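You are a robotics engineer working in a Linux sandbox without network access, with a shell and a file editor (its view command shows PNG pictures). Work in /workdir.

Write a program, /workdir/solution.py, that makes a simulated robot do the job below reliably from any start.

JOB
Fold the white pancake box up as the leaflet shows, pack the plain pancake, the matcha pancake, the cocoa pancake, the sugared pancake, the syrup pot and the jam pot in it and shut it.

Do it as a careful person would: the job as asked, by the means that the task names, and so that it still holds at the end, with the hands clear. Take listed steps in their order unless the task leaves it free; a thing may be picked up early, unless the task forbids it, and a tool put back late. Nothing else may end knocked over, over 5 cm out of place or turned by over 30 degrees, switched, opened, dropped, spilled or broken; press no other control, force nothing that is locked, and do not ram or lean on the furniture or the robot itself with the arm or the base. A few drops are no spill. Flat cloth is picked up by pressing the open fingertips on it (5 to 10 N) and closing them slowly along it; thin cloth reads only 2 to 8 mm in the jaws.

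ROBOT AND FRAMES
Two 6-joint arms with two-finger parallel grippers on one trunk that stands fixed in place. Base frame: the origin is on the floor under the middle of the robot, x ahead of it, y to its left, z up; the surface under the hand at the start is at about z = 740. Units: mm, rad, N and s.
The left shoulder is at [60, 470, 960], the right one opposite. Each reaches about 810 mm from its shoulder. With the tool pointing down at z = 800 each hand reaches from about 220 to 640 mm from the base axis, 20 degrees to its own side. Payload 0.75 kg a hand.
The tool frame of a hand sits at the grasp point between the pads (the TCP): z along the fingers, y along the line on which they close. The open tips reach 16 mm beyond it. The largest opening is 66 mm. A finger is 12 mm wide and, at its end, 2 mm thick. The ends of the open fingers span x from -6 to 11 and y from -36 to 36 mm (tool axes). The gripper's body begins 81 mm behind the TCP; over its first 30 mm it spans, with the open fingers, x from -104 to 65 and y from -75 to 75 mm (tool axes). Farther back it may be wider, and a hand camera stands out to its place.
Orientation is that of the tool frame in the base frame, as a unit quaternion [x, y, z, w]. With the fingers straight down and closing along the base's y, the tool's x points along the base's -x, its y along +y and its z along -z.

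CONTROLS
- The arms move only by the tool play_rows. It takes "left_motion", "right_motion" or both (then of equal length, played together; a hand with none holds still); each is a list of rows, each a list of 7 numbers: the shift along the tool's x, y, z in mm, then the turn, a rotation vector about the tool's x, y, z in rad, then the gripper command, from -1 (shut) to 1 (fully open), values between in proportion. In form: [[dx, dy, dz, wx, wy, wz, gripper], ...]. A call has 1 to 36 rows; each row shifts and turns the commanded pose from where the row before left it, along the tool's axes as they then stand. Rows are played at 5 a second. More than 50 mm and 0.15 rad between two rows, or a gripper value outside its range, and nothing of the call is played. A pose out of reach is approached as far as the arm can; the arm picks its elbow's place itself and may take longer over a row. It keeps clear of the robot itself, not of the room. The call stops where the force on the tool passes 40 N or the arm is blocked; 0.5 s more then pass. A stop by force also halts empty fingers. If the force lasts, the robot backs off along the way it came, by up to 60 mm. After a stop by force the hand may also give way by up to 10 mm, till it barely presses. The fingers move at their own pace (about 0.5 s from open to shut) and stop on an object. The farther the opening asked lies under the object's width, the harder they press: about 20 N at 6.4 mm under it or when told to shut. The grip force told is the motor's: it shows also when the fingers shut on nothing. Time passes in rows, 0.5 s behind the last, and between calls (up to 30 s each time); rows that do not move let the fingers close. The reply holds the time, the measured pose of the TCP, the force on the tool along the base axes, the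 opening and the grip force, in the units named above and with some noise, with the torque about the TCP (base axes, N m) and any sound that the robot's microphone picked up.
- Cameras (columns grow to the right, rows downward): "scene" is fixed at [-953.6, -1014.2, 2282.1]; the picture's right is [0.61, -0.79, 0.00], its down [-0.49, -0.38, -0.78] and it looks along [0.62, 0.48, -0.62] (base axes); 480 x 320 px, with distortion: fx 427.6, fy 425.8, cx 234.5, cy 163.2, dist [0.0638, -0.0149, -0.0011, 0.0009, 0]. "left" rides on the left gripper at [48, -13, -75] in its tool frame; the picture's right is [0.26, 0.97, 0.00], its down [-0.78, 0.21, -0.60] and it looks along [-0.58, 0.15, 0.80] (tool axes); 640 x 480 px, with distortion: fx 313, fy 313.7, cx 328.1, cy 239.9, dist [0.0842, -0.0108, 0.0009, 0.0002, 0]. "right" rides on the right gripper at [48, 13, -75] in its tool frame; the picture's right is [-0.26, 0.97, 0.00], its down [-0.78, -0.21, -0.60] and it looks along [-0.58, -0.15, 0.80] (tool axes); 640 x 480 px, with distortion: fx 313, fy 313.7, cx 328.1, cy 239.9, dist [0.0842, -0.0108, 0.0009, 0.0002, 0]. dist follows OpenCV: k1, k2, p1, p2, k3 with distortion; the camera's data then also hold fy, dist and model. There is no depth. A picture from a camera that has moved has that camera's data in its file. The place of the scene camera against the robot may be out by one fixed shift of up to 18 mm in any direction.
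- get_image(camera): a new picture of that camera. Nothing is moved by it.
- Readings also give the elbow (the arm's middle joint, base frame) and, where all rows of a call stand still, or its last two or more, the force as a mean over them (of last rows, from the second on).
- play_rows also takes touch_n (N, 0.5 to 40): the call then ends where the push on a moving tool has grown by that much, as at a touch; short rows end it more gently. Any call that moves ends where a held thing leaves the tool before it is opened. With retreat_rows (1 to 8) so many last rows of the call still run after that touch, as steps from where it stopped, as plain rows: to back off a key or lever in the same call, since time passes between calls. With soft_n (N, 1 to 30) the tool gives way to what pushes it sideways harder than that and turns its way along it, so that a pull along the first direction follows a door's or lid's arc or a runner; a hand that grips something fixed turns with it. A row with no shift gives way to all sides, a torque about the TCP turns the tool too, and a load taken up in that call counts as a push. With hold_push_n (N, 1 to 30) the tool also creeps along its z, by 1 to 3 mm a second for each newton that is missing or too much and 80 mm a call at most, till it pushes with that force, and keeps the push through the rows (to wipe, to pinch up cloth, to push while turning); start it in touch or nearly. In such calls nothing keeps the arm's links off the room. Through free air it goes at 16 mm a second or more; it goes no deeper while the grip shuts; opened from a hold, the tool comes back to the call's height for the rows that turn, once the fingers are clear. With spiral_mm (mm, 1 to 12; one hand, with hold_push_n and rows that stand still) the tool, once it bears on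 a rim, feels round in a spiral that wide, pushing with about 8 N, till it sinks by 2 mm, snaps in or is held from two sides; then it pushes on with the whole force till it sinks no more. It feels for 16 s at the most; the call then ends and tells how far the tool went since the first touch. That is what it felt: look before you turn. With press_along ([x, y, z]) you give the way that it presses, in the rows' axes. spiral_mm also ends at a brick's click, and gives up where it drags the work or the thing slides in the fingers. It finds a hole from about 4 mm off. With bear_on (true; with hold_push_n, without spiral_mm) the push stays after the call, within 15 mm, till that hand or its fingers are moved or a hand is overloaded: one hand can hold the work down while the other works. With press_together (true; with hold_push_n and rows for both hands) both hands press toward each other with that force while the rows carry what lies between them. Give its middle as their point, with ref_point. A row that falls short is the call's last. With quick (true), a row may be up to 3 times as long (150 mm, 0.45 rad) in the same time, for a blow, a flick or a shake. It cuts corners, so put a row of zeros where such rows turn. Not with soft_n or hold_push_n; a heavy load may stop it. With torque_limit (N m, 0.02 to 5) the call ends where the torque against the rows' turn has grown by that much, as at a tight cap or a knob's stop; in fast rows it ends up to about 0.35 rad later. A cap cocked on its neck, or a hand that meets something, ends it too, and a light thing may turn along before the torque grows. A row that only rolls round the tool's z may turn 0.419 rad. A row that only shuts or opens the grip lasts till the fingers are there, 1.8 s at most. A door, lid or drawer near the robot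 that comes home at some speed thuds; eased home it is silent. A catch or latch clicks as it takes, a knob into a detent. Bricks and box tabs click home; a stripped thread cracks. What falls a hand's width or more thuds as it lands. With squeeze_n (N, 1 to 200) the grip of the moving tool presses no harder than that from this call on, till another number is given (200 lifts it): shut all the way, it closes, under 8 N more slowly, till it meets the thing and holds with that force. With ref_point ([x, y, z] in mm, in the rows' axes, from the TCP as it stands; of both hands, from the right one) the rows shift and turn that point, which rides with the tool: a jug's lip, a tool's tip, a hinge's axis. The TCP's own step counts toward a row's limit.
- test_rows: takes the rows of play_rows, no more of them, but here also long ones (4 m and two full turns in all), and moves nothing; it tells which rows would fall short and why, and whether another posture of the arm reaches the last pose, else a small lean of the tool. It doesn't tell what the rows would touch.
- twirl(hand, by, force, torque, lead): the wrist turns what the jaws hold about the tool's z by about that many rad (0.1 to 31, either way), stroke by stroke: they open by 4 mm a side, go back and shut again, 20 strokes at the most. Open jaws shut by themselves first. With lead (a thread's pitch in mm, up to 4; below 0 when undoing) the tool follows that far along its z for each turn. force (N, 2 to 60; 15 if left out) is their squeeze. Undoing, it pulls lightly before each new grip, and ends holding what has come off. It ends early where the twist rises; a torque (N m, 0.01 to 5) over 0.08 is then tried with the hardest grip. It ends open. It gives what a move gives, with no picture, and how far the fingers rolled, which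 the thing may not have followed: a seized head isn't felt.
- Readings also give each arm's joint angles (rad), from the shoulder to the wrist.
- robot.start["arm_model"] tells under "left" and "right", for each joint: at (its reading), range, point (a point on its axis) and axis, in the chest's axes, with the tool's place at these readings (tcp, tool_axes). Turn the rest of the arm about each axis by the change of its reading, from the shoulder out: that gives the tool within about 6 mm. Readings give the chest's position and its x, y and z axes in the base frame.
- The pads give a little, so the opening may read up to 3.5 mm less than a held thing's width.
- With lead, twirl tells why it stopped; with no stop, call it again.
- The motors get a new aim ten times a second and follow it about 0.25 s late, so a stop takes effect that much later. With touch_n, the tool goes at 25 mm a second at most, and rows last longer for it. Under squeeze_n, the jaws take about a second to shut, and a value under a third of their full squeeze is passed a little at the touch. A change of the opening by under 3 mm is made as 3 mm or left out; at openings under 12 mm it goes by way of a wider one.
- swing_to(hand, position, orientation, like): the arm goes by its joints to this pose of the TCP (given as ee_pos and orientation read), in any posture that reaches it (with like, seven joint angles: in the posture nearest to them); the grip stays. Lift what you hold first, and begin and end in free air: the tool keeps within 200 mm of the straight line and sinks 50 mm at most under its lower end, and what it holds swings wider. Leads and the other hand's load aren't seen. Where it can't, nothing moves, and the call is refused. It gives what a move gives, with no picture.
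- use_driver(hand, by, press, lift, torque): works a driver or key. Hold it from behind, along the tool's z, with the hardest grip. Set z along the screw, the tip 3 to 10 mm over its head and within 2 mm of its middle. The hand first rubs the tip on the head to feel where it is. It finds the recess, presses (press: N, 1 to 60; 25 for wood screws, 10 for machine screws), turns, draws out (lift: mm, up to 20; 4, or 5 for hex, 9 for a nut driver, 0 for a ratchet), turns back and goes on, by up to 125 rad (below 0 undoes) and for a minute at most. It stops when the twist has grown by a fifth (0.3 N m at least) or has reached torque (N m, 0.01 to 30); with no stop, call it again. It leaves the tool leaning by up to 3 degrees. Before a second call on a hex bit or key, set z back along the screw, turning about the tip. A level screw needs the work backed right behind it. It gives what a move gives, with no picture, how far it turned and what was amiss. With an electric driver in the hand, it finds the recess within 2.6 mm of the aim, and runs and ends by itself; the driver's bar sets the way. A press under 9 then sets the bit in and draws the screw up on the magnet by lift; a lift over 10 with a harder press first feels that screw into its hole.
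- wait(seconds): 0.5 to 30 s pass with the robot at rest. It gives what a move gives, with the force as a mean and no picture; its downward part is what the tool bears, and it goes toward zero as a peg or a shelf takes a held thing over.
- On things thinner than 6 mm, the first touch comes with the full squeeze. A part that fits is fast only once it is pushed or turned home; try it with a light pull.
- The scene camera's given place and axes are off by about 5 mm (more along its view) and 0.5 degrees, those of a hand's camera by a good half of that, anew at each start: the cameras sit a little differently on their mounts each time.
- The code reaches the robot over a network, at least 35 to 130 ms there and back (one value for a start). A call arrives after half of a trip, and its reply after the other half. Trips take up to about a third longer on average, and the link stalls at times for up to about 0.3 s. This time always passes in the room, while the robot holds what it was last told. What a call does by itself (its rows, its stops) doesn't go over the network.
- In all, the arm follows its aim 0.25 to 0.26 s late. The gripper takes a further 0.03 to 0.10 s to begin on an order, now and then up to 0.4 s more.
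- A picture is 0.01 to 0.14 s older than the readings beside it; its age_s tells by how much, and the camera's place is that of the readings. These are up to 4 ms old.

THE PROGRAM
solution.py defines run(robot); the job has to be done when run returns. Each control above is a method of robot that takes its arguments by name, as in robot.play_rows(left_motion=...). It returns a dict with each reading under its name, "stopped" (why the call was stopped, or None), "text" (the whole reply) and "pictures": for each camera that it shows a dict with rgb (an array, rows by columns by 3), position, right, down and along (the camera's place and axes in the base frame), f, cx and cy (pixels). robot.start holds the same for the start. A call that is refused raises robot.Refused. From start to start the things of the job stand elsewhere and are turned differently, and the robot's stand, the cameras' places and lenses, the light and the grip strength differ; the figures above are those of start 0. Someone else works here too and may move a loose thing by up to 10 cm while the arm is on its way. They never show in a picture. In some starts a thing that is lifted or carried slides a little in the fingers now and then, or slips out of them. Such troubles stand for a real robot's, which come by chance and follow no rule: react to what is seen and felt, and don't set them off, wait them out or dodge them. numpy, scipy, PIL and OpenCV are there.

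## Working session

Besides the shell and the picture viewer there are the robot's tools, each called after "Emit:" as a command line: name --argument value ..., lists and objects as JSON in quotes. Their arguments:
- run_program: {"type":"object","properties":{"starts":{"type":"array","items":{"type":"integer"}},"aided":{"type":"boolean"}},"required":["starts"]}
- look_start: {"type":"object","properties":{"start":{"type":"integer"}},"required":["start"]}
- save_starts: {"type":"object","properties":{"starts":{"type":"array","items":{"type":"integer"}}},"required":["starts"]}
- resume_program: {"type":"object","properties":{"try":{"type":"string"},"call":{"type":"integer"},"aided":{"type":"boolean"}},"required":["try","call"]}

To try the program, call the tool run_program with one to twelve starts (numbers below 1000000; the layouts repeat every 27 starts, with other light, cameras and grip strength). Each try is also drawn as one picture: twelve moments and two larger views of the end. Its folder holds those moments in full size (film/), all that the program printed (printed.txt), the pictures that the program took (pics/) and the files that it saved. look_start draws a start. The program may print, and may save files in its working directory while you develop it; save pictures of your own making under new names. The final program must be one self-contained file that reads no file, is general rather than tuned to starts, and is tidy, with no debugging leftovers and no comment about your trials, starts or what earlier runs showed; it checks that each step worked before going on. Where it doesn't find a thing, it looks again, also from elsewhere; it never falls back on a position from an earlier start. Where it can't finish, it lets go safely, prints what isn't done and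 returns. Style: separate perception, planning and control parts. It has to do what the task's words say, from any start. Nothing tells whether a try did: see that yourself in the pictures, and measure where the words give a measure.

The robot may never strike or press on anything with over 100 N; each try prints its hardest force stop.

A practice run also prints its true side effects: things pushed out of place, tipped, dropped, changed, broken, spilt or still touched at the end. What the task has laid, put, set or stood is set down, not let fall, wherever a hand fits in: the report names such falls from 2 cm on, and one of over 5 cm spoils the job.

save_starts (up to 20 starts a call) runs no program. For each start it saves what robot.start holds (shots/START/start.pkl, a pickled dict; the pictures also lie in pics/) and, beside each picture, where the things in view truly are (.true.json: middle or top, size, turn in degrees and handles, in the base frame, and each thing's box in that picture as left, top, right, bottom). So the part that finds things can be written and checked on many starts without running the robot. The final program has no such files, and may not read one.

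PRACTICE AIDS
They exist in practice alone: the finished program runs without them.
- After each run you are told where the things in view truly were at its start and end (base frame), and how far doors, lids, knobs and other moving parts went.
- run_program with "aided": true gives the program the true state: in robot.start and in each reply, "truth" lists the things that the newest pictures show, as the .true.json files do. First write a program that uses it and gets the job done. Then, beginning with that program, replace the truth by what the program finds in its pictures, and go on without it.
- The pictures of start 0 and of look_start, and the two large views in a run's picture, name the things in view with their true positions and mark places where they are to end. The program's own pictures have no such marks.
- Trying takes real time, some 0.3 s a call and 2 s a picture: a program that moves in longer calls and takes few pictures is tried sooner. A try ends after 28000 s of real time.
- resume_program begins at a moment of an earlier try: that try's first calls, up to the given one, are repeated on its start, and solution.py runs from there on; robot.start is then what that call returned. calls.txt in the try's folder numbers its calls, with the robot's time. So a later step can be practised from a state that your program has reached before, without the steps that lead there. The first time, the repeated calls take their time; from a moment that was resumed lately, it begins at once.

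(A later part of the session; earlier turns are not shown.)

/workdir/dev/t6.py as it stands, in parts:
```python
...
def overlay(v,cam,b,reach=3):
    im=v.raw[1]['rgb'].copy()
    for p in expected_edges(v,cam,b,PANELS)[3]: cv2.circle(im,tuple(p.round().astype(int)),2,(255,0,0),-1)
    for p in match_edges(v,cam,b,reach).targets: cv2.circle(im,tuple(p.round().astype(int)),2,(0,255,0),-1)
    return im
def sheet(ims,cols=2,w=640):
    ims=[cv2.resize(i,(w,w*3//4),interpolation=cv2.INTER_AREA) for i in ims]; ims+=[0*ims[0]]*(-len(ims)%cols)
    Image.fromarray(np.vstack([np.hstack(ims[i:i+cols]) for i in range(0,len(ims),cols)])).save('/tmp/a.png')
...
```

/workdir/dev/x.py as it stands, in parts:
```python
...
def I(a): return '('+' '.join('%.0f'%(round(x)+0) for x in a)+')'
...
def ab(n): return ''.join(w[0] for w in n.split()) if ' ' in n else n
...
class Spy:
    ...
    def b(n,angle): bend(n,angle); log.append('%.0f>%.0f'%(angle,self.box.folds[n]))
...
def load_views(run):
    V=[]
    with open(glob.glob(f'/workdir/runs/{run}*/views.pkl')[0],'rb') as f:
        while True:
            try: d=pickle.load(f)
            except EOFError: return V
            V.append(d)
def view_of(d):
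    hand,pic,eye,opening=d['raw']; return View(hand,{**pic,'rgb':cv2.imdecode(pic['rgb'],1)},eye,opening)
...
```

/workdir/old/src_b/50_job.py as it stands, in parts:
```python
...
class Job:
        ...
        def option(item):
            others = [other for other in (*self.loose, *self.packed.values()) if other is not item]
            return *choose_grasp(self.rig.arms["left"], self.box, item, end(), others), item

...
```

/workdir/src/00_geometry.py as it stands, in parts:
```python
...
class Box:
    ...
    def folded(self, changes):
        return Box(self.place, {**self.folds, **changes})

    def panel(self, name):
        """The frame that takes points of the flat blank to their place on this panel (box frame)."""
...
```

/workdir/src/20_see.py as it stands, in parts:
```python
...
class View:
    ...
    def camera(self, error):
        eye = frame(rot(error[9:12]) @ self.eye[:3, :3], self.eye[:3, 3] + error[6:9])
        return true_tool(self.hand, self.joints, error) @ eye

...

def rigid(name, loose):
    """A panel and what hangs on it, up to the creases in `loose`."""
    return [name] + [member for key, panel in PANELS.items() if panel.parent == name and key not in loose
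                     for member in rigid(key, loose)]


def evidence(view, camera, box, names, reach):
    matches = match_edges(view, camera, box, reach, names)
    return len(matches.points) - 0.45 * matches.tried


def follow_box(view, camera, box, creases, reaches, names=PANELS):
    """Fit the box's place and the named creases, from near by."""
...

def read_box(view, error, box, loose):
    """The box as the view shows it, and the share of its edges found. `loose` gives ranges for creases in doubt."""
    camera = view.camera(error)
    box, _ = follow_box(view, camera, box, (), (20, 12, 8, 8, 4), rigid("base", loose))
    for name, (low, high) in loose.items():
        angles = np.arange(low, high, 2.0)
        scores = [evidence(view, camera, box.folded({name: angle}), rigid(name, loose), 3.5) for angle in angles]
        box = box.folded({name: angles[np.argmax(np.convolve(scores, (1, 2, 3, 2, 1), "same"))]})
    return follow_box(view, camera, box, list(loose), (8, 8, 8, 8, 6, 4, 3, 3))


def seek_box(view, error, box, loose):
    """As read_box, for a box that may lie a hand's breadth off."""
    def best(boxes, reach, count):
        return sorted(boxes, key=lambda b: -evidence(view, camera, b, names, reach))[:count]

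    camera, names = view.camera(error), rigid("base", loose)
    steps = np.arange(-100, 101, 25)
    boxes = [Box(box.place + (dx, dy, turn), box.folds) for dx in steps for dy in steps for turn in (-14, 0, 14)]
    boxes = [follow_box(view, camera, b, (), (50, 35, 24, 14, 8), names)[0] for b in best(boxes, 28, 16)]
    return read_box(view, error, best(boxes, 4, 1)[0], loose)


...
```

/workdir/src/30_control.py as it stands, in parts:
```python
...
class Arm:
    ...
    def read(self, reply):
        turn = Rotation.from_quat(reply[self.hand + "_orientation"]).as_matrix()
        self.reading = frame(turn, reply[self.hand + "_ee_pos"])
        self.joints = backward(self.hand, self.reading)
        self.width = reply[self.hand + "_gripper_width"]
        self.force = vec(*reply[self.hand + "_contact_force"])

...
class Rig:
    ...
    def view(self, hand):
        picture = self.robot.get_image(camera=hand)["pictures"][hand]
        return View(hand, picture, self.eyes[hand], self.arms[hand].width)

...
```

```bash
cd /workdir; dev/lg 2
```

```text
== 066_start0
 calib (355 -60 18) (356 -34 18) true (356 -38 17) shares (9 9 7 10 9 10 10 10 9 10)
 drag (356 -34 18) > (410 -143 0)
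 calib (405 -135 3) (410 -137 2) true (409 -142 1) shares (10 10 10 9 10 9 10 10 10 10 10 10)
 odd 169 r d(0 0 0) s0.86 fs 58/0? fbe -5/0 nbe -11/0 ffe -45/0? nfe -45/0?
 drag (410 -137 2) > (410 -143 0)
 odd 260 r d(1 0 0) s0.95 nfe -45/-11
 odd 304 r d(0 0 0) s0.81 fs 59/0 ffe -45/0 nfe -45/-27
 odd 347 r d(1 0 0) s0.95 nfe -45/-27
 odd 399 r d(0 0 0) s0.94 nfe -45/-27
 drag (415 -141 2) > (398 -112 0)
   ! 635 stopped in row 10 (left hand): the force on the tool passed its limit at 44 N (the readings are from after the stop); the commanded pose is now the me
SETBACK 637 stopped in row 10 (left hand): the force on the tool passed  ['fold_front:285', 'roll_front:243'] (400 -128 -1) front 91 top 15 inner 68 nfe 102 nbe 90 fs 77 fbe 90
 odd 653 l d(1 11 -1) s0.69 inner 49/37 ns 69/91 ffe 107/88 nfe 123/91
 drag (401 -145 2) > (390 -120 0)
 odd 678 r d(1 14 -1) s0.19
 odd 678 r d(1 0 0) s0.45
 odd 691 l d(1 -1 0) s0.43
   ! 720 stopped in row 10 (left hand): the force on the tool passed its limit at 40 N (the readings are from after the stop); the commanded pose is now the me
SETBACK 722 stopped in row 10 (left hand): the force on the tool passed  ['fold_front:285', 'roll_front:243'] (395 -143 -2) front 91 top 14 inner 71 ns 91 nfe 106 nbe 90 fbe 90
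 odd 739 l d(0 1 -1) s0.97 nfe 97/92
 drag (393 -169 1) > (390 -120 0)
   ! 805 stopped in row 3 (left hand): the force on the tool passed its limit at 40 N (the readings are from after the stop); the commanded pose is now the mea
SETBACK 806 stopped in row 3 (left hand): the force on the tool passed i ['fold_front:285', 'roll_front:244'] (385 -135 0) front 91 top 15 inner 70 ns 90 nfe 108 nbe 90 fbe 90
 odd 823 l d(0 1 0) s0.80 front 45/51 ns 85/90? nfe 101/93
 drag (383 -166 4) > (390 -120 0)
   ! 862 left hand out of reach: row 13 (row 13: the arm would meet the robot's body; short by 25.0 mm and 0.0 rad)
GIVEUP a pose is out of reach
ns 151>86 154>91, fs 151>0 151>85, fbe 152>90, nbe 152>90, ffe 152>88, nfe 152>90, front 92>33, front, front, front
lay_out/63 sides/115 back_ears/135 front_ears/165
== 066_start3
 calib (455 -130 0) (473 -122 0) true (466 -124 0) shares (10 10 10 10 9 10 10 10 9 10)
 drag (473 -122 0) > (410 -135 0)
 calib (420 -140 0) (416 -136 0) true (409 -137 -1) shares (10 10 10 10 10 10 10 10 10 9 10 9)
 odd 171 r d(-1 0 0) s0.86 fs 58/0 fbe -5/0 nbe -11/0 ffe -45/0? nfe -45/0?
 odd 237 r d(0 0 0) s0.80 fs 59/0 fbe -5/0? nbe -11/0? ffe -45/0 nfe -45/0
 odd 291 r d(0 1 0) s0.95 nbe -13/0? nfe -45/0
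 odd 344 r d(0 0 0) s0.81 fs 59/0 ffe -45/0 nfe -45/0
 odd 398 r d(0 0 0) s0.94 nfe -45/0
SETBACK 398 the near side does not stay folded ['fold_sides:199', 'crease:98'] (405 -137 -1)
 odd 414 r d(-1 1 0) s0.86 fs 59/0? fbe -5/0 nbe -13/0 ffe -45/0? nfe -45/0?
 odd 480 r d(0 0 0) s0.95 nbe -13/0? nfe -45/0
 odd 534 r d(-1 0 -1) s0.79 fs 59/0 fbe -5/0? ffe -45/0 nfe -45/0
 odd 588 r d(0 0 0) s0.94 nbe -7/0? nfe -45/0
 odd 641 r d(0 0 0) s0.77 fs 60/0 fbe -5/0? ffe -45/0 nfe -45/0
SETBACK 641 the near side does not stay folded ['fold_sides:199', 'crease:98'] (404 -139 0) ns 1
 odd 657 r d(0 0 0) s1.00 nbe -9/0 nfe -45/0?
 odd 724 r d(0 0 0) s0.80 fs 59/0 fbe -5/0? ffe -45/0 nfe -45/0
 odd 777 r d(0 0 0) s0.94 nfe -45/0
 odd 831 r d(0 0 -1) s0.80 fs 62/0 fbe -5/0? nbe -26/0? ffe -45/0 nfe -45/0
 odd 884 r d(0 0 -1) s0.94 nfe -45/-11
   ~ pry:80 right j2 81 j3 11 j4 11 j5 70..98 j6 122
   ~ pry:81 right j2 83 j3 16 j4 8 j5 87..87 j6 119
   ! 894 right hand out of reach: row 4 (row 4: joint 2 at its end (1 is at the shoulder); short by 4.0 mm and 0.0 rad)
SETBACK 895 a pose is out of reach ['fold_sides:199', 'crease:94', 'bend_side:188', 'pry:81'] (412 -137 5) ns 87 nfe -11
   ~ retreat:108 right j2 81 j3 12 j4 9 j5 86..94 j6 120
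   ~ stand:40 right j2 80 j3 11 j4 9 j5 68..99 j6 121
 odd 913 r d(-1 1 -1) s0.86 fs 58/0? fbe -5/0 ffe -45/0? nfe -45/-11?
 drag (419 -135 5) > (410 -135 0)
 drag (417 -135 4) > (410 -135 0)
 drag (416 -137 3) > (410 -135 0)
 drag (415 -135 1) > (410 -135 0)
 odd 1068 r d(-1 1 0) s0.95 nfe -45/-17
 odd 1120 r d(0 0 0) s0.94 nfe -45/-17
 odd 1164 r d(-1 0 0) s0.95 nfe -45/-17
 drag (409 -131 -1) > (390 -136 0)
 odd 1372 l d(0 0 0) s0.81 ffe 34/90
   ! 1425 heard: click, click
 odd 1455 r d(-1 0 0) s0.95 flap 15/0? nw 49/0? fw 20/0?
 odd 1523 r d(-1 0 0) s0.74 lid 11/17? flap 30/2 nw 11/0? fw 11/0?
 odd 1572 r d(-2 0 -1) s0.75 lid -2/12? flap 51/-0 nw 53/88? fw 17/0?
 odd 1617 r d(-1 -1 0) s0.92 lid -1/-7?
   ~ turn:329 right j2 55 j3 71 j4 80 j5 33..82 j6 175
   ! 1633 right hand out of reach: row 30 (row 30: joint 6 at its end (1 is at the shoulder); short by 5.0 mm and 0.087 rad)
SETBACK 1634 a pose is out of reach ['fold_lid:338', 'crease:94', 'turn:329'] (350 -28 -1) front 90 top 84 inner 97 back 39 lid -2 flap -25 nfe 90 ffe 90 fw 140
   ~ retreat:108 right j2 25 j3 114 j4 70 j5 32..37 j6 174
 odd 1653 r d(-1 0 0) s0.79 flap -45/-22
   ~ turn:329 right j2 39 j3 88 j4 88 j5 38..60 j6 178
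   ! 1679 right hand out of reach: row 18 (row 18: joint 6 at its end (1 is at the shoulder); short by 8.0 mm and 0.07 rad)
SETBACK 1680 a pose is out of reach ['fold_lid:338', 'crease:94', 'turn:329'] (354 -30 0) tilt 1 front 90 top 83 inner 98 back 32 lid -2 flap -22 nfe 90 ffe 90 fw 134
   ~ retreat:108 right j2 28 j3 112 j4 72 j5 38..42 j6 174
   ~ stand:40 right j2 21 j3 103 j4 65 j5 42..73 j6 168
   ~ turn:329 right j2 41 j3 89 j4 94 j5 44..62 j6 178
   ! 1726 right hand out of reach: row 16 (row 16: joint 6 at its end (1 is at the shoulder); short by 3.0 mm and 0.052 rad)
SETBACK 1727 a pose is out of reach ['fold_lid:338', 'crease:94', 'turn:329'] (353 -29 0) front 90 top 82 inner 98 back 30 lid -1 flap -22 nfe 90 ffe 90 fw 128
   ~ retreat:108 right j2 31 j3 112 j4 76 j5 44..48 j6 175
   ~ stand:40 right j2 25 j3 103 j4 69 j5 48..73 j6 170
   ~ turn:329 right j2 41 j3 88 j4 94 j5 44..62 j6 179
   ! 1772 right hand out of reach: row 16 (row 16: joint 6 at its end (1 is at the shoulder); short by 3.0 mm and 0.052 rad)
GIVEUP a pose is out of reach
ns 151>0 151>0 151>1 151>1, ns 151>1 151>2 151>2 151>3, ns 151>3 151>2 151>0 151>86, fs, ns 151>88, fs 151>86 154>87, fbe 152>90, nbe 152>89, ffe 152>89, nfe 152>89, front 92>35, back 88>43, nw 152>53 162>90, fw, nw, fw, nw, fw, nw, fw
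lay_out/63 sides/302 back_ears/322 front_ears/352 front/392 back/410
```

```bash
cd /workdir; grep -E "pry|bend_side" runs/066_start3/verb.txt | head -16; echo; grep -E "pry|bend_side" runs/066_start0/verb.txt | head -24;
```

```text
193 pry:80 r (-123 -16 16) e(-1 -1 0) F(0 0 0) w66 (409 -138 -1) 
195 pry:81 r (-123 -16 4) e(-2 -1 -2) F(-2 -2 0) w66 (409 -138 -1) 
197 pry:84 r (-115 -17 3) e(-8 0 -3) F(-27 -1 9) w66 (409 -137 -1) 
200 pry:85 l (8 37 6) e(-2 -1 1) F(7 10 24) w0 (407 -137 -1) 
200 pry:85 r (-99 -17 41) e(15 -6 -1) F(2 2 -1) w66 (407 -137 -1) 
202 pry:87 l (8 37 6) e(-2 -1 1) F(2 -4 22) w0 (407 -137 -1) 
202 pry:87 r (-121 -17 41) e(-1 0 -1) F(0 1 -1) w66 (407 -137 -1) 
207 bend_side:191 r (-41 -18 27) e(3 -8 -7) F(0 -1 -1) w28 (407 -137 -1) 
230 bend_side:193 r (-87 -17 42) e(-1 0 -1) F(0 0 -1) w28 (407 -137 -1) 
246 pry:80 r (-123 -17 16) e(0 0 -2) F(1 1 -1) w66 (407 -137 -1) 
248 pry:81 r (-123 -17 4) e(-2 0 -4) F(0 1 0) w66 (407 -137 -1) 
251 pry:84 r (-115 -17 3) e(-7 0 -3) F(-25 0 3) w66 (407 -137 -1) 
254 pry:85 l (9 37 6) e(-3 0 1) F(10 5 25) w0 (406 -137 -1) 
254 pry:85 r (-99 -16 41) e(14 -5 -2) F(2 1 -1) w66 (406 -137 -1) 
255 pry:87 l (9 37 6) e(-3 0 1) F(2 -5 25) w0 (406 -137 -1) 
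255 pry:87 r (-122 -17 41) e(0 1 -2) F(0 0 0) w66 (406 -137 -1) 

216 pry:80 r (-128 -14 16) e(1 1 0) F(2 2 0) w66 (410 -149 -1) 
217 pry:81 r (-128 -14 4) e(1 2 3) F(2 0 3) w66 (410 -149 -1) 
220 pry:84 r (-125 -12 6) e(5 -2 0) F(-13 -2 2) w66 (414 -147 1) 
222 pry:85 l (-4 38 6) e(1 1 0) F(17 -2 23) w0 (415 -147 1) ns 43
222 pry:85 r (-111 -12 44) e(4 -3 -2) F(-8 3 2) w66 (415 -147 1) ns 43
224 pry:87 l (-4 38 6) e(2 1 0) F(2 -3 22) w0 (415 -147 1) ns 17
224 pry:87 r (-134 -12 44) e(0 1 0) F(1 1 0) w66 (415 -147 1) ns 17
229 bend_side:191 r (-54 -15 27) e(4 -1 4) F(-6 0 9) w29 (415 -147 1) ns 144 nfe -20 nbe -20
252 bend_side:193 r (-100 -14 42) e(0 0 0) F(0 0 -1) w28 (415 -146 1) ns 86 nfe -11 nbe -11
269 bend_side:190 r (-128 -15 16) e(-1 1 0) F(1 2 -1) w66 (415 -146 1) ns 86 nfe -11 nbe -11
273 bend_side:191 r (-47 -15 25) e(3 -3 4) F(-8 -4 9) w28 (415 -146 1) ns 150 nfe -40 nbe -40
296 bend_side:193 r (-94 -14 42) e(1 1 0) F(0 0 0) w27 (416 -146 1) ns 91 nfe -27 nbe -27
312 bend_side:190 r (131 -10 16) e(1 1 3) F(-9 -4 0) w65 (416 -146 1) ns 91 nfe -27
316 bend_side:191 r (51 -13 27) e(-13 3 -12) F(-3 -2 -1) w28 (416 -146 1) ns 91 nfe -27
340 bend_side:193 r (98 -11 42) e(2 0 1) F(-7 -4 0) w28 (415 -146 1) ns 91 nfe -27
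355 pry:80 r (132 -10 16) e(1 0 1) F(-9 -4 0) w66 (415 -146 1) ns 91 nfe -27
357 pry:81 r (132 -10 4) e(1 -1 2) F(2 0 0) w66 (415 -146 1) ns 91 nfe -27
359 pry:84 r (124 -10 6) e(-1 2 0) F(19 1 5) w66 (415 -146 1) ns 91 nfe -27
362 pry:85 l (-4 37 6) e(2 3 0) F(-13 0 22) w0 (415 -146 1) ns 91 nfe -27 fs 45
362 pry:85 r (110 -10 44) e(-1 1 -1) F(12 -2 4) w66 (415 -146 1) ns 91 nfe -27 fs 45
364 pry:87 l (-4 37 6) e(2 3 0) F(0 2 23) w0 (415 -146 1) ns 91 nfe -27 fs 18
364 pry:87 r (132 -10 44) e(1 1 1) F(3 2 0) w66 (415 -146 1) ns 91 nfe -27 fs 18
368 bend_side:191 r (52 -12 27) e(4 2 5) F(8 1 4) w30 (415 -146 1) ns 91 nfe -27 fs 141 ffe -12 fbe -12
392 bend_side:193 r (99 -10 42) e(1 -1 -2) F(1 1 -1) w27 (414 -146 1) ns 91 nfe -27 fs 86 ffe -9 fbe -9
```

```bash
cd /workdir; grep -E "^(6[0-4][0-9]|5[89][0-9]) " runs/066_start0/verb.txt | cut -c1-200; diff <(sed -n '/^def plan_side/,/^def plan_righting/p;/^def plan_roll/,/^def plan_pinch/p' old/src_b/40_plan.py) <(sed -n '/^def plan_side/,/^def plan_righting/p;/^def plan_roll/,/^def plan_pinch/p' src/40_plan.py)
```

```text
580 pry:81 l (19 195 4) e(0 1 3) F(-3 5 12) w28 (399 -123 -1) nbe 90 fs 78 ffe 88 fbe 90
583 pry:84 l (20 187 7) e(-2 -2 0) F(1 11 4) w30 (399 -123 -1) nbe 90 fs 78 ffe 88 fbe 90
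586 pry:85 l (20 148 63) e(-1 -2 -3) F(5 2 4) w29 (399 -123 -1) top 17 inner 60 nbe 90 fs 78 ffe 88 fbe 90
586 pry:85 r (17 -38 6) e(0 -1 0) F(2 -8 24) w0 (399 -123 -1) top 17 inner 60 nbe 90 fs 78 ffe 88 fbe 90
588 pry:87 l (19 195 63) e(-1 -1 -3) F(0 -1 -1) w28 (399 -123 -1) top 4 inner 27 ns 79 nbe 90 fs 78 fbe 90
588 pry:87 r (17 -38 6) e(0 -1 0) F(2 1 20) w0 (399 -123 -1) top 4 inner 27 ns 79 nbe 90 fs 78 fbe 90
595 raise_front:233 l (21 39 97) e(-1 0 -2) F(-3 5 1) w40 (399 -123 -1) front 90 top 12 inner 43 nbe 90 fs 78 ffe 91 fbe 90
600 raise_front:234 l (19 222 60) e(-1 0 -3) F(0 1 -1) w40 (399 -123 -1) front 33 top 5 inner 24 ns 79 nbe 90 fs 78 fbe 90
604 stand:40 l (-1 226 230) e(1 0 -4) F(0 0 -1) w66 (399 -123 -1) front 33 ns 79 nfe 90 nbe 90 fs 78 ffe 88 fbe 90
609 right_sides:227 l (-134 74 35) e(-2 2 0) F(-1 2 1) w0 (399 -123 -1) front 33 top 5 ns 79 nfe 90 nbe 90 fs 78 fbe 90
613 right_sides:228 l (-134 74 35) e(-1 -1 -2) F(0 0 0) w0 (399 -123 -1) front 33 top 5 ns 92 nfe 90 nbe 90 fs 78 fbe 90
618 right_sides:227 l (134 76 36) e(0 0 3) F(1 1 3) w0 (398 -123 -1) front 17 top 11 ns 92 nbe 90 fs 78 ffe 88 fbe 90
622 right_sides:228 l (134 76 36) e(3 -3 9) F(3 -2 2) w0 (398 -123 -1) front 24 top 5 ns 92 nbe 90 fs 61 ffe 88 fbe 90
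627 roll_front:240 l (-31 220 60) e(0 0 0) F(-1 2 0) w40 (398 -123 -1) front 32 top 5 inner 25 ns 92 nbe 90 fs 70 fbe 90
631 roll_front:241 l (-29 96 73) e(-5 -2 0) F(0 2 1) w64 (398 -123 -1) front 86 top 9 inner 34 nfe 90 nbe 90 fs 70 fbe 90
633 roll_front:242 l (-29 77 44) e(-4 -2 8) F(-3 4 9) w64 (398 -123 -1) front 92 top 17 inner 58 nfe 121 nbe 90 fs 74 fbe 90
637 roll_front:243 l (-31 67 55) e(0 0 0) F(-3 4 1) w49 (400 -128 -1) front 91 top 15 inner 68 nfe 102 nbe 90 fs 77 fbe 90
640 retreat:108 r (17 -62 43) e(-2 0 1) F(0 1 0) w14 (399 -130 -1) front 91 top 15 inner 67 ns 91 nfe 96 nbe 90 fbe 90
644 stand:40 r (-64 -271 260) e(-3 0 0) F(1 -1 0) w66 (399 -130 -1) front 91 top 15 inner 66 ns 91 nfe 96 nbe 90 fs 77 ffe 97
646 retreat:108 l (-27 123 95) e(-1 0 -5) F(-1 1 -1) w61 (399 -161 2) front 51 top 6 inner 37 ns 91 nfe 91 nbe 90 fs 77 ffe 88
6c6
<             plan_push(sweep(box, 10, {side: (5, angle)}), side, (s * 145, -20), axes, grips, 4))
---
>             plan_push(sweep(box, 10, {side: (5, angle)}), side, (s * 145, -20), axes, grips, np.linspace(1, 10, 10)))
13a14
>     A wall that is curled already is first set up by that other fingertip.
15c16,21
<     heel = vec(ROLL_AT, 87, 14)
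---
>     def span(lead, other, push=(0, 0, 0)):
>         _, dv, dz = other - lead
>         tilt = np.degrees(np.arctan2(-dz, dv))
>         axes = pointing(-90, tilt, 180) @ rot([0, -np.radians(np.interp(tilt, (0, 35), (22, 0))), 0])
>         return way(box, (lead + other) / 2, axes, np.hypot(dv, dz), push)
> 
21,27c27,33
<         other = heel if curl > 100 else lead + 64 * vec(0, cosd(35), -sind(35))
<         _, dv, dz = other - lead
<         tilt = np.degrees(np.arctan2(-dz, dv))
<         axes = pointing(-90, tilt, 180) @ rot([0, -np.radians(np.interp(tilt, (0, 35), (22, 0))), 0])
<         push = 3 * T[:3, 2] * ((0, 0, 1) if curl > 60 else bool(ways))
<         ways.append(way(box, (lead + other) / 2, axes, np.hypot(dv, dz), push))
<     return ways
---
>         other = vec(ROLL_AT, 87, 14) if curl > 100 else lead + 64 * vec(0, cosd(35), -sind(35))
>         ways.append(span(lead, other, 3 * T[:3, 2] * ((0, 0, 1) if curl > 60 else bool(ways))))
>     if box.folds["top"] + box.folds["inner"] < 70:
>         return [way(box, (ROLL_AT, 215, 60), pointing(-90, 35, 180), 40)] + ways
>     heels = [outside(stage, "front", 102, ROLL_AT) for stage in sweep(box, 7, {"front": (box.folds["front"] - 10, 84)})]
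>     rising = [span(heel + OPEN * vec(0, -cosd(50), sind(50)), heel) for heel in heels]
>     return [Way(rising[0].pose @ frame(origin=(0, 0, -70)), OPEN)] + rising + ways[-5:]
```

```bash
cd /workdir; grep -E "pry:8[145] r" runs/066_start3/verb.txt | cut -c1-110 | sed -n '7,60p'; grep -E "hold" runs/066_start3/verb.txt | cut -c1-90 | awk 'NR%2==0' | head -20
```

```text
302 pry:81 r (-123 -16 4) e(-1 1 -4) F(1 1 -1) w66 (406 -137 -1) 
304 pry:84 r (-115 -16 3) e(-6 1 -3) F(-24 0 5) w66 (406 -137 -1) 
307 pry:85 r (-100 -16 41) e(13 -6 -1) F(-1 0 0) w66 (405 -137 -1) 
356 pry:81 r (-123 -17 4) e(-2 -1 -4) F(-1 -2 -1) w66 (405 -137 -1) 
358 pry:84 r (-115 -17 3) e(-5 0 -3) F(-21 0 3) w66 (405 -137 -1) 
361 pry:85 r (-100 -17 41) e(14 -6 -2) F(3 3 -1) w66 (404 -137 -1) 
438 pry:81 r (-123 -17 4) e(-1 -1 -3) F(-1 -2 -2) w66 (407 -138 -1) 
440 pry:84 r (-115 -17 3) e(-6 0 -2) F(-26 -1 6) w66 (407 -138 -1) 
443 pry:85 r (-99 -17 41) e(14 -5 0) F(0 1 -1) w66 (405 -138 -1) 
492 pry:81 r (-123 -17 4) e(-1 2 -1) F(1 0 0) w66 (405 -137 -1) 
494 pry:84 r (-115 -17 3) e(-5 2 -1) F(-22 1 -2) w66 (405 -137 -1) 
496 pry:85 r (-99 -13 41) e(13 -5 1) F(0 0 -1) w66 (403 -139 0) 
545 pry:81 r (-124 -15 4) e(-2 0 -4) F(0 -2 -1) w66 (404 -139 0) 
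548 pry:84 r (-116 -15 3) e(-3 1 -2) F(-24 -2 10) w66 (404 -139 0) 
550 pry:85 r (-101 -15 41) e(15 -4 0) F(1 2 0) w66 (404 -139 0) 
599 pry:81 r (-123 -16 4) e(0 2 -2) F(0 1 -1) w66 (404 -139 0) 
601 pry:84 r (-115 -16 3) e(-4 3 -2) F(-21 2 8) w66 (404 -139 0) 
604 pry:85 r (-101 -16 41) e(14 -4 0) F(-2 -2 -1) w66 (404 -139 0) ns 1
681 pry:81 r (-123 -16 4) e(-1 0 -3) F(0 0 -1) w66 (405 -138 0) ns 1
684 pry:84 r (-115 -16 3) e(-5 2 -1) F(-24 0 12) w66 (405 -138 0) ns 1
686 pry:85 r (-99 -15 41) e(15 -4 0) F(1 0 -1) w66 (404 -139 0) ns 1
735 pry:81 r (-123 -17 4) e(-1 0 -4) F(0 2 0) w66 (404 -138 0) ns 1
737 pry:84 r (-115 -17 3) e(-4 2 -2) F(-24 2 2) w66 (404 -138 0) ns 1
740 pry:85 r (-100 -15 41) e(14 -5 0) F(0 -1 -2) w66 (403 -138 1) ns 1
788 pry:81 r (-122 -17 4) e(1 0 -2) F(1 2 -1) w66 (403 -138 1) ns 1
791 pry:84 r (-114 -17 3) e(-4 1 -2) F(-24 0 8) w66 (403 -138 1) ns 1
794 pry:85 r (-103 -13 41) e(14 -6 0) F(-1 0 -1) w66 (406 -138 3) 
842 pry:81 r (-123 -17 4) e(1 2 2) F(-2 -4 6) w66 (407 -138 3) 
844 pry:84 r (-120 -15 6) e(6 0 0) F(-12 1 7) w66 (411 -137 4) 
847 pry:85 r (-107 -14 44) e(5 -1 -2) F(-9 2 2) w66 (412 -137 5) ns 42
   ~ pry:81 right j2 83 j3 16 j4 8 j5 87..87 j6 119
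895 pry:81 r (134 -18 7) e(0 0 0) F(-4 -1 0) w66 (412 -137 5) ns 87 nfe -11
1078 pry:81 r (137 -14 4) e(-1 1 2) F(-3 -2 3) w65 (404 -137 0) ns 88 nfe -17
1081 pry:84 r (131 -15 6) e(-1 2 0) F(13 -2 0) w66 (402 -136 0) ns 88 nfe -17
1083 pry:85 r (114 -15 44) e(-19 13 -13) F(5 3 -1) w66 (404 -134 -1) ns 88 nfe -17 fs 11
1354 pry:85 r (23 -42 6) e(0 -1 0) F(5 -6 20) w0 (385 -141 -1) top 5 inner 21 nbe 89 fs 80 ffe 90 fbe 90
67 hold:71 l (7 173 4) e(-1 0 0) F(4 -4 13) w0 (466 -125 0) 
73 hold:71 r (7 -305 3) e(-1 -2 0) F(-1 0 12) w0 (466 -125 0) 
182 hold:71 l (6 38 6) e(0 -1 1) F(8 -14 20) w0 (409 -138 -1) 
426 hold:71 l (6 37 6) e(1 0 1) F(9 -13 20) w0 (407 -138 -1) 
669 hold:71 l (7 37 6) e(0 0 1) F(2 -4 23) w0 (405 -138 0) ns 1
922 hold:71 l (6 172 4) e(0 0 1) F(3 -6 10) w0 (413 -137 5) ns 87 nfe -11
928 hold:71 r (7 -308 4) e(-3 0 0) F(2 0 4) w0 (412 -136 5) nfe -11
946 hold:71 l (5 172 4) e(-3 0 0) F(-1 0 10) w0 (410 -137 3) ns 86 nfe -11
952 hold:71 r (10 -306 4) e(-3 0 0) F(1 1 4) w0 (410 -137 3) nfe -11
970 hold:71 l (5 172 4) e(-1 1 0) F(2 -3 10) w0 (410 -139 2) ns 86 nfe -11
977 hold:71 r (10 -306 4) e(-1 0 0) F(3 -1 5) w0 (410 -139 2) nfe -11
995 hold:71 l (5 172 4) e(-2 -1 0) F(2 -4 8) w0 (409 -137 0) ns 86 nfe -11
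1001 hold:71 r (9 -306 3) e(-2 0 0) F(2 1 4) w0 (409 -137 0) nfe -11
1022 hold:71 l (6 37 6) e(-1 -2 1) F(9 -14 19) w0 (404 -138 0) ns 86 nfe -11
1175 hold:71 l (6 57 6) e(0 -1 1) F(5 -6 21) w0 (403 -134 -1) ns 88 nfe -17 fs 88 ffe -14
1243 hold:71 l (6 171 4) e(-1 0 1) F(3 -2 12) w0 (402 -132 -1) ns 76 nfe -17 fs 81 ffe -14
1249 hold:71 r (8 -307 3) e(-1 0 0) F(-2 -2 14) w0 (402 -132 -1) nfe -17 ffe -14
1271 hold:71 r (22 -43 6) e(0 1 0) F(4 5 18) w0 (387 -138 -1) ns 76 nbe 89 fs 81 ffe -14 f
1340 hold:71 r (23 -43 6) e(1 1 0) F(5 4 18) w0 (385 -140 -1) ns 79 nfe 90 nbe 89 fs 80 ff
1416 hold:71 r (52 81 57) e(0 -2 0) F(-1 -1 4) w0 (378 -142 -1) front 88 top 86 inner 63 n
```

```bash
cd /workdir/dev; cat t6.py t13.py; grep -h "place" ../runs/066_start3/verb.txt | head -3
```

```text
from x import *
from PIL import Image
def deg(e): e=e.copy(); e[:6]*=57.3; e[9:12]*=57.3; e[15:]*=57.3; return e
def overlay(v,cam,b,reach=3):
    im=v.raw[1]['rgb'].copy()
    for p in expected_edges(v,cam,b,PANELS)[3]: cv2.circle(im,tuple(p.round().astype(int)),2,(255,0,0),-1)
    for p in match_edges(v,cam,b,reach).targets: cv2.circle(im,tuple(p.round().astype(int)),2,(0,255,0),-1)
    return im
def sheet(ims,cols=2,w=640):
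    ims=[cv2.resize(i,(w,w*3//4),interpolation=cv2.INTER_AREA) for i in ims]; ims+=[0*ims[0]]*(-len(ims)%cols)
    Image.fromarray(np.vstack([np.hstack(ims[i:i+cols]) for i in range(0,len(ims),cols)])).save('/tmp/a.png')
if __name__=='__main__':
    V=[view_of(d) for d in load_views('052_start8')[:20]]; c=Calibration()
    b=c.learn(V[:8],Box((465,-175,9)),(60,45,30,20,12,8,5,3,3)); [print(deg(e)) for e in c.errors.values()]
    b=Box((397,-149,4))
    sheet([overlay(V[k],V[k].camera(c.errors[V[k].hand]),b,6) for k in (8,11,14,15)],2,560)
"""offline check of read_box on stored views"""
from t6 import *
import x as X
def check(runs,fn=None,only=None):
    for run in runs:
        for d in load_views(run):
            if not d['tag'].startswith('box') or (only and not only(d)): continue
            v=view_of(d); t=time.time(); b,s=(fn or X.read_box)(v,d['error'],Box(*d['prior']),d['loose'])
            print(run,'%.0f'%d['time'],v.hand[0],'d'+I(b.place-d['place']),'s%.2f'%s,*[f"{ab(n)} {b.folds[n]:.0f}/{d['folds'][n]:.0f}" for n in d['loose']],'%.1fs'%(time.time()-t))
if __name__=='__main__': check(sys.argv[1:])
 place (410 -135 0) spare 7 edge 255.0
 place (410 -135 0) spare 6 edge 255.0
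 place (410 -135 0) spare 7 edge 255.0
```

```bash
cd /workdir/dev; cat > ov.py <<'E'
"""ov.py run time... : overlay of what read_box made of stored views"""
from t6 import *
import x as X
V=[d for d in load_views(sys.argv[1]) if d['tag'].startswith('box')]; ims=[]
for t in map(float,sys.argv[2:]):
    d=min(V,key=lambda d:abs(d['time']-t)); v=view_of(d); b,s=X.read_box(v,d['error'],Box(*d['prior']),d['loose'])
    print('%.0f'%d['time'],'s%.2f'%s,*[f"{ab(n)} {b.folds[n]:.0f}/{d['folds'][n]:.0f}"+'?'*(n not in d['fresh']) for n in d['loose']]); ims.append(overlay(v,v.camera(d['error']),b))
sheet(ims,min(2,len(ims)),560 if len(ims)>1 else 640)
E
python3 ov.py 066_start3 171 1523 1572 1372
```

```text
171 s0.86 ns 0/0? fs 58/0 fbe -5/0 nbe -11/0 ffe -45/0? nfe -45/0?
1523 s0.74 back 43/44? lid 11/17? flap 30/2 nw 11/0? fw 11/0?
1572 s0.75 back 41/40? lid -2/12? flap 51/-0 nw 53/88? fw 17/0?
1372 s0.81 front 35/34 top -2/6? inner 28/19? ns 78/79 fs 79/80 ffe 34/90 nfe 89/90
```

View /tmp/a.png

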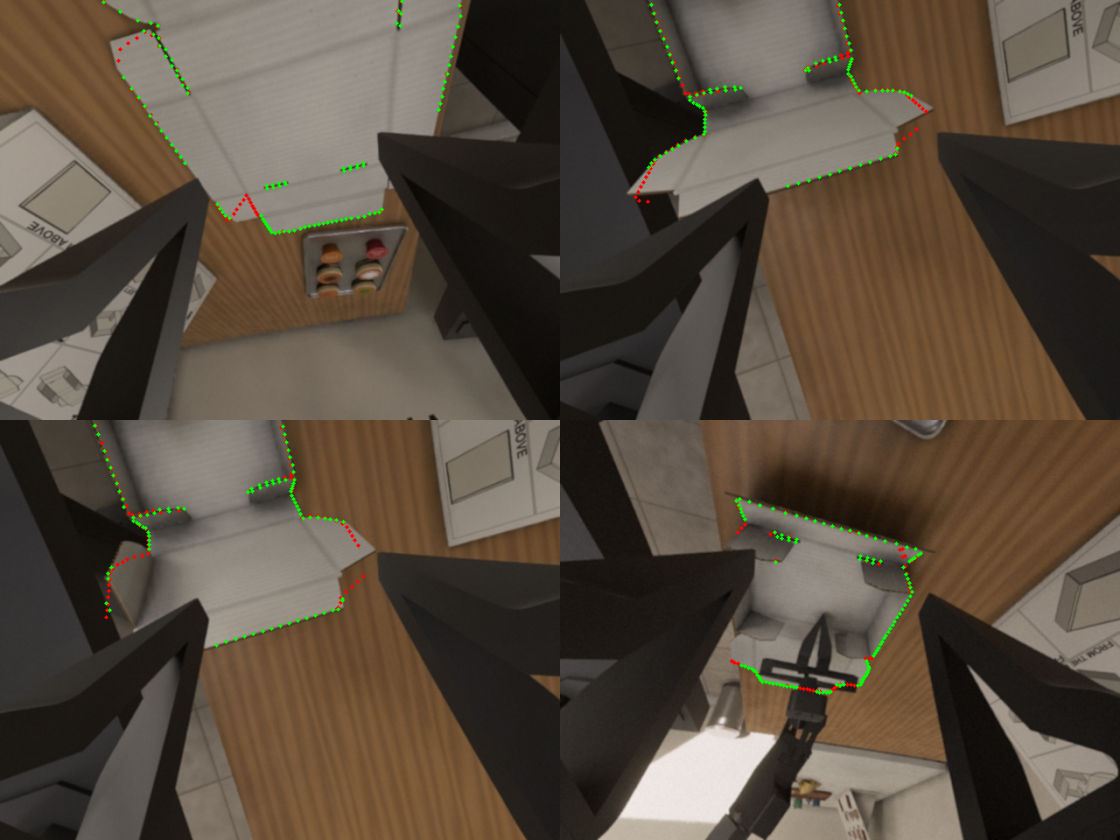

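```bash
cd /workdir; grep -E "^(9[2-4][0-9]|12[45][0-9]|[67][0-9]|8[0-9]) (drag|hold:71)" runs/066_start3/verb.txt | cut -c1-80; grep -E "^([0-9]+) (drag)" runs/066_start0/verb.txt | cut -c1-80 | awk '(NR-1)%8<6 && (NR-1)%8>3 || (NR-1)%8<2' | head -12
```

```text
67 hold:71 l (7 173 4) e(-1 0 0) F(4 -4 13) w0 (466 -125 0) 
73 hold:71 r (7 -305 3) e(-1 -2 0) F(-1 0 12) w0 (466 -125 0) 
78 drag:145 l (1 173 5) e(-9 -4 0) F(2 4 8) w0 (406 -138 -1) 
78 drag:145 r (9 -305 3) e(-3 -2 0) F(4 0 12) w0 (406 -138 -1) 
80 drag:147 l (9 177 5) e(-17 -8 0) F(-3 6 18) w0 (406 -138 -1) 
80 drag:147 r (12 -303 3) e(-5 -4 0) F(-1 -1 12) w0 (406 -138 -1) 
81 drag:147 l (17 181 5) e(-25 -11 0) F(-10 6 15) w0 (407 -138 -1) 
81 drag:147 r (14 -300 3) e(-8 -7 0) F(-5 -3 20) w0 (407 -138 -1) 
83 drag:149 l (-2 172 95) e(-2 1 -1) F(-1 1 -1) w0 (409 -137 -1) 
83 drag:149 r (6 -306 95) e(1 -1 1) F(3 1 -1) w0 (409 -137 -1) 
922 hold:71 l (6 172 4) e(0 0 1) F(3 -6 10) w0 (413 -137 5) ns 87 nfe -11
928 hold:71 r (7 -308 4) e(-3 0 0) F(2 0 4) w0 (412 -136 5) nfe -11
933 drag:145 l (8 172 5) e(8 9 0) F(-2 -1 10) w0 (408 -137 2) nfe -11
933 drag:145 r (-9 -306 5) e(-9 0 0) F(0 0 3) w0 (408 -137 2) nfe -11
934 drag:147 l (1 163 5) e(17 18 0) F(-4 9 11) w0 (410 -137 3) nfe -11
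934 drag:147 r (-8 -306 5) e(-12 0 0) F(-8 -3 16) w0 (410 -137 3) nfe -11
935 drag:147 l (-9 155 5) e(22 17 0) F(3 2 5) w0 (411 -138 3) nfe -11
935 drag:147 r (-5 -304 5) e(-12 -1 0) F(-8 -4 16) w0 (411 -138 3) nfe -11
938 drag:149 l (9 172 95) e(2 0 1) F(4 -4 0) w0 (410 -137 3) nfe -11
938 drag:149 r (-16 -306 95) e(0 0 4) F(0 0 -2) w0 (410 -137 3) nfe -11
946 hold:71 l (5 172 4) e(-3 0 0) F(-1 0 10) w0 (410 -137 3) ns 86 nfe -11
1243 hold:71 l (6 171 4) e(-1 0 1) F(3 -2 12) w0 (402 -132 -1) ns 76 nfe -17 fs 
1249 hold:71 r (8 -307 3) e(-1 0 0) F(-2 -2 14) w0 (402 -132 -1) nfe -17 ffe -14
1254 drag:145 l (8 173 5) e(-10 -4 0) F(4 1 9) w0 (382 -139 0) nfe -17 ffe -14
1254 drag:145 r (8 -305 3) e(-4 -2 0) F(2 -1 8) w0 (382 -139 0) nfe -17 ffe -14
1255 drag:147 l (18 177 5) e(-19 -8 0) F(-6 6 11) w0 (382 -139 0) nfe -17 ffe -1
1255 drag:147 r (12 -303 3) e(-7 -4 0) F(-5 -5 19) w0 (382 -139 0) nfe -17 ffe -
1256 drag:147 l (22 182 5) e(-26 -13 0) F(-9 5 16) w0 (384 -139 -1) nfe -17 ffe 
1256 drag:147 r (18 -301 3) e(-9 -6 0) F(-8 -7 18) w0 (384 -139 -1) nfe -17 ffe 
1259 drag:149 l (0 172 95) e(-2 -2 -2) F(2 -5 0) w0 (387 -138 -1) nfe -17 ffe -1
1259 drag:149 r (8 -306 95) e(1 0 0) F(1 0 0) w0 (387 -138 -1) nfe -17 ffe -14
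77 drag:145 l (5 169 5) e(-1 0 0) F(-4 3 8) w0 (408 -142 1) 
77 drag:145 r (-3 -309 2) e(-2 -3 0) F(1 4 12) w0 (408 -142 1) 
80 drag:147 l (7 169 5) e(-2 0 0) F(-4 3 13) w0 (408 -142 1) 
80 drag:147 r (0 -302 2) e(-5 -10 0) F(-5 -3 17) w0 (408 -142 1) 
189 drag:145 l (-2 175 5) e(-3 0 0) F(0 -3 9) w0 (409 -148 -1) 
189 drag:145 r (6 -303 3) e(-1 -1 0) F(6 5 10) w0 (409 -148 -1) 
192 drag:147 l (2 176 5) e(-6 0 0) F(-6 2 13) w0 (410 -149 -1) 
192 drag:147 r (7 -300 3) e(-3 -4 0) F(1 -1 11) w0 (410 -149 -1) 
488 drag:145 l (-4 175 5) e(-3 5 0) F(-2 0 9) w0 (399 -117 -1) nfe -27 ffe -9
488 drag:145 r (4 -303 3) e(-3 3 0) F(5 -3 9) w0 (399 -117 -1) nfe -27 ffe -9
490 drag:147 l (-2 168 5) e(-3 10 -1) F(-3 7 16) w0 (401 -119 -1) nfe -27 ffe -9
490 drag:147 r (8 -307 3) e(-7 7 0) F(-4 1 16) w0 (401 -119 -1) nfe -27 ffe -9
```

```bash
cd /workdir; cp -r src old/src_c; python3 - <<'E'
import re
p='src/20_see.py'; s=open(p).read()
old=s[s.index('def read_box('):s.index('def seek_box(')]
new='''def seek_creases(view, camera, box, root, loose):
    """Try the creases in doubt that hang on `root` at all their angles, each alone and with what it carries."""
    def merit(option, names):
        change = sum(abs(option.folds[name] - box.folds[name]) for name in names)
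        return evidence(view, camera, option, names, 3.5) - change / 25

    for name in loose:
        if PANELS[name].parent not in rigid(root, loose):
            continue
        options = [box.folded({name: angle}) for angle in np.arange(*loose[name], 2.0)]
        likely = {np.argmax(np.convolve(np.pad([merit(option, names) for option in options], 2, "edge"),
                                        (1, 2, 3, 2, 1), "valid"))
                  for names in {rigid(name, loose), rigid(name)}}
        box = max((seek_creases(view, camera, options[i], name, loose) for i in likely),
                  key=lambda option: merit(option, rigid(name)))
    return box


def read_box(view, error, box, loose):
    """The box as the view shows it, and the share of its edges found. `loose` gives ranges for creases in doubt."""
    camera = view.camera(error)
    box, _ = follow_box(view, camera, box, (), (20, 12, 8, 8, 4), rigid("base", loose))
    return follow_box(view, camera, seek_creases(view, camera, box, "base", loose), list(loose), (8, 8, 6, 6, 4, 4, 3, 3))


'''
s=s.replace(old,new)
old=s[s.index('def rigid('):s.index('def evidence(')]
new='''def rigid(name, loose=()):
    """A panel and what hangs on it, up to the creases in `loose`."""
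    return (name, *(member for key, panel in PANELS.items() if panel.parent == name and key not in loose
                    for member in rigid(key, loose)))


'''
s=s.replace(old,new); open(p,'w').write(s)
E
cd dev; cat > t13.py <<'E'
"""offline check of read_box on stored views; the prior is the truth at the look before"""
from t6 import *
import x as X
def check(runs,fn=None,only=None,tol=4):
    for run in runs:
        before=None; T=[]
        for d in load_views(run):
            if not d['tag'].startswith('box'): continue
            prior=Box(*d['prior'])
            if before: prior=prior.folded({n:before[n] for n in PANELS if n not in('top','inner')})
            before=d['folds']
            if not d['loose'] or (only and not only(d)): continue
            v=view_of(d); t=time.time(); b,s=(fn or X.read_box)(v,d['error'],prior,d['loose']); T.append(time.time()-t)
            odd=[f"{ab(n)} {b.folds[n]:.0f}/{d['folds'][n]:.0f}"+'?'*(n not in d['fresh']) for n in d['loose'] if abs(b.folds[n]-d['folds'][n])>tol*(3 if n in('top','inner') else 1)]
            if odd or s<.6: print(run,'%.0f'%d['time'],v.hand[0],'s%.2f'%s,*odd)
        print(run,len(T),'looks %.1fs max %.1fs'%(np.mean(T),max(T)))
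if __name__=='__main__': check(sys.argv[1:])
E
ls -la ../runs/*/views.pkl | awk '{print $5,$9}' | tail -14; (python3 t13.py 066_start3 > /tmp/o1 &  python3 t13.py 066_start0 063 > /tmp/o2; wait; cat /tmp/o1 /tmp/o2)
```

```text
24291816 ../runs/052_start26/views.pkl
23136506 ../runs/052_start8/views.pkl
3259499 ../runs/055_start16/views.pkl
14234300 ../runs/056_start0/views.pkl
15439195 ../runs/056_start14/views.pkl
12121691 ../runs/056_start8/views.pkl
2622919 ../runs/058_start8/views.pkl
2903622 ../runs/059_start8/views.pkl
2190999 ../runs/062_start8/views.pkl
13697664 ../runs/063_start8/views.pkl
434240 ../runs/064_start8/views.pkl
432967 ../runs/065_start8/views.pkl
24883636 ../runs/066_start0/views.pkl
28145608 ../runs/066_start3/views.pkl
066_start3 641 r s0.94 nbe 6/0?
066_start3 884 r s0.94 nfe -1/-11
066_start3 1068 r s0.95 nfe -11/-17
066_start3 1372 l s0.81 ffe 34/90
066_start3 1455 r s0.95 fw 22/0?
066_start3 1617 r s0.95 lid -2/-7? flap -11/-22?
066_start3 35 looks 0.9s max 2.1s
066_start0 260 r s0.94 nfe -1/-11
066_start0 304 r s0.95 nfe -11/-27
066_start0 604 l s0.86 top 25/5? inner 1/24?
066_start0 653 l s0.75 front 46/51 top 33/6 ns 64/91
066_start0 739 l s0.97 nfe 97/92
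066_start0 16 looks 0.9s max 1.7s
063 854 r s0.84 lid 18/13?
063 1206 l s0.34 lid 66/93
063 6 looks 0.7s max 1.2s
```

```bash
cd /workdir/dev; cat > ov.py <<'E'
"""ov.py run:time[:t]... : overlay of what read_box made of stored views (t: truth as prior)"""
from t6 import *
import x as X
ims=[]
for a in sys.argv[1:]:
    run,t,*k=a.split(':'); V=[d for d in load_views(run) if d['tag'].startswith('box')]
    d=min(V,key=lambda d:abs(d['time']-float(t))); v=view_of(d); b,s=X.read_box(v,d['error'],Box(d['prior'][0],d['folds'] if k else d['prior'][1]),d['loose'])
    print('%.0f'%d['time'],'s%.2f'%s,'d'+I(b.place-d['place']),*[f"{ab(n)} {b.folds[n]:.0f}/{d['folds'][n]:.0f}"+'?'*(n not in d['fresh']) for n in d['loose']]); ims.append(overlay(v,v.camera(d['error']),b))
sheet(ims,min(2,len(ims)),480 if len(ims)>1 else 640)
E
python3 ov.py 066_start3:1455 066_start0:653 063:1206:t 066_start3:1617
```

```text
1455 s0.94 d(6 2 0) back -2/0? lid 2/-0? flap 3/0? nw 0/0? fw 22/0?
653 s0.77 d(2 10 0) front 48/51 top 10/6 inner 46/37 ns 69/91 fs 78/77 ffe 89/88 nfe 88/91
1206 s0.73 d(2 4 1) lid 60/93
1617 s0.92 d(6 1 0) back 39/41? lid -2/-7? flap -14/-22? nw 89/91? fw 1/0?
```

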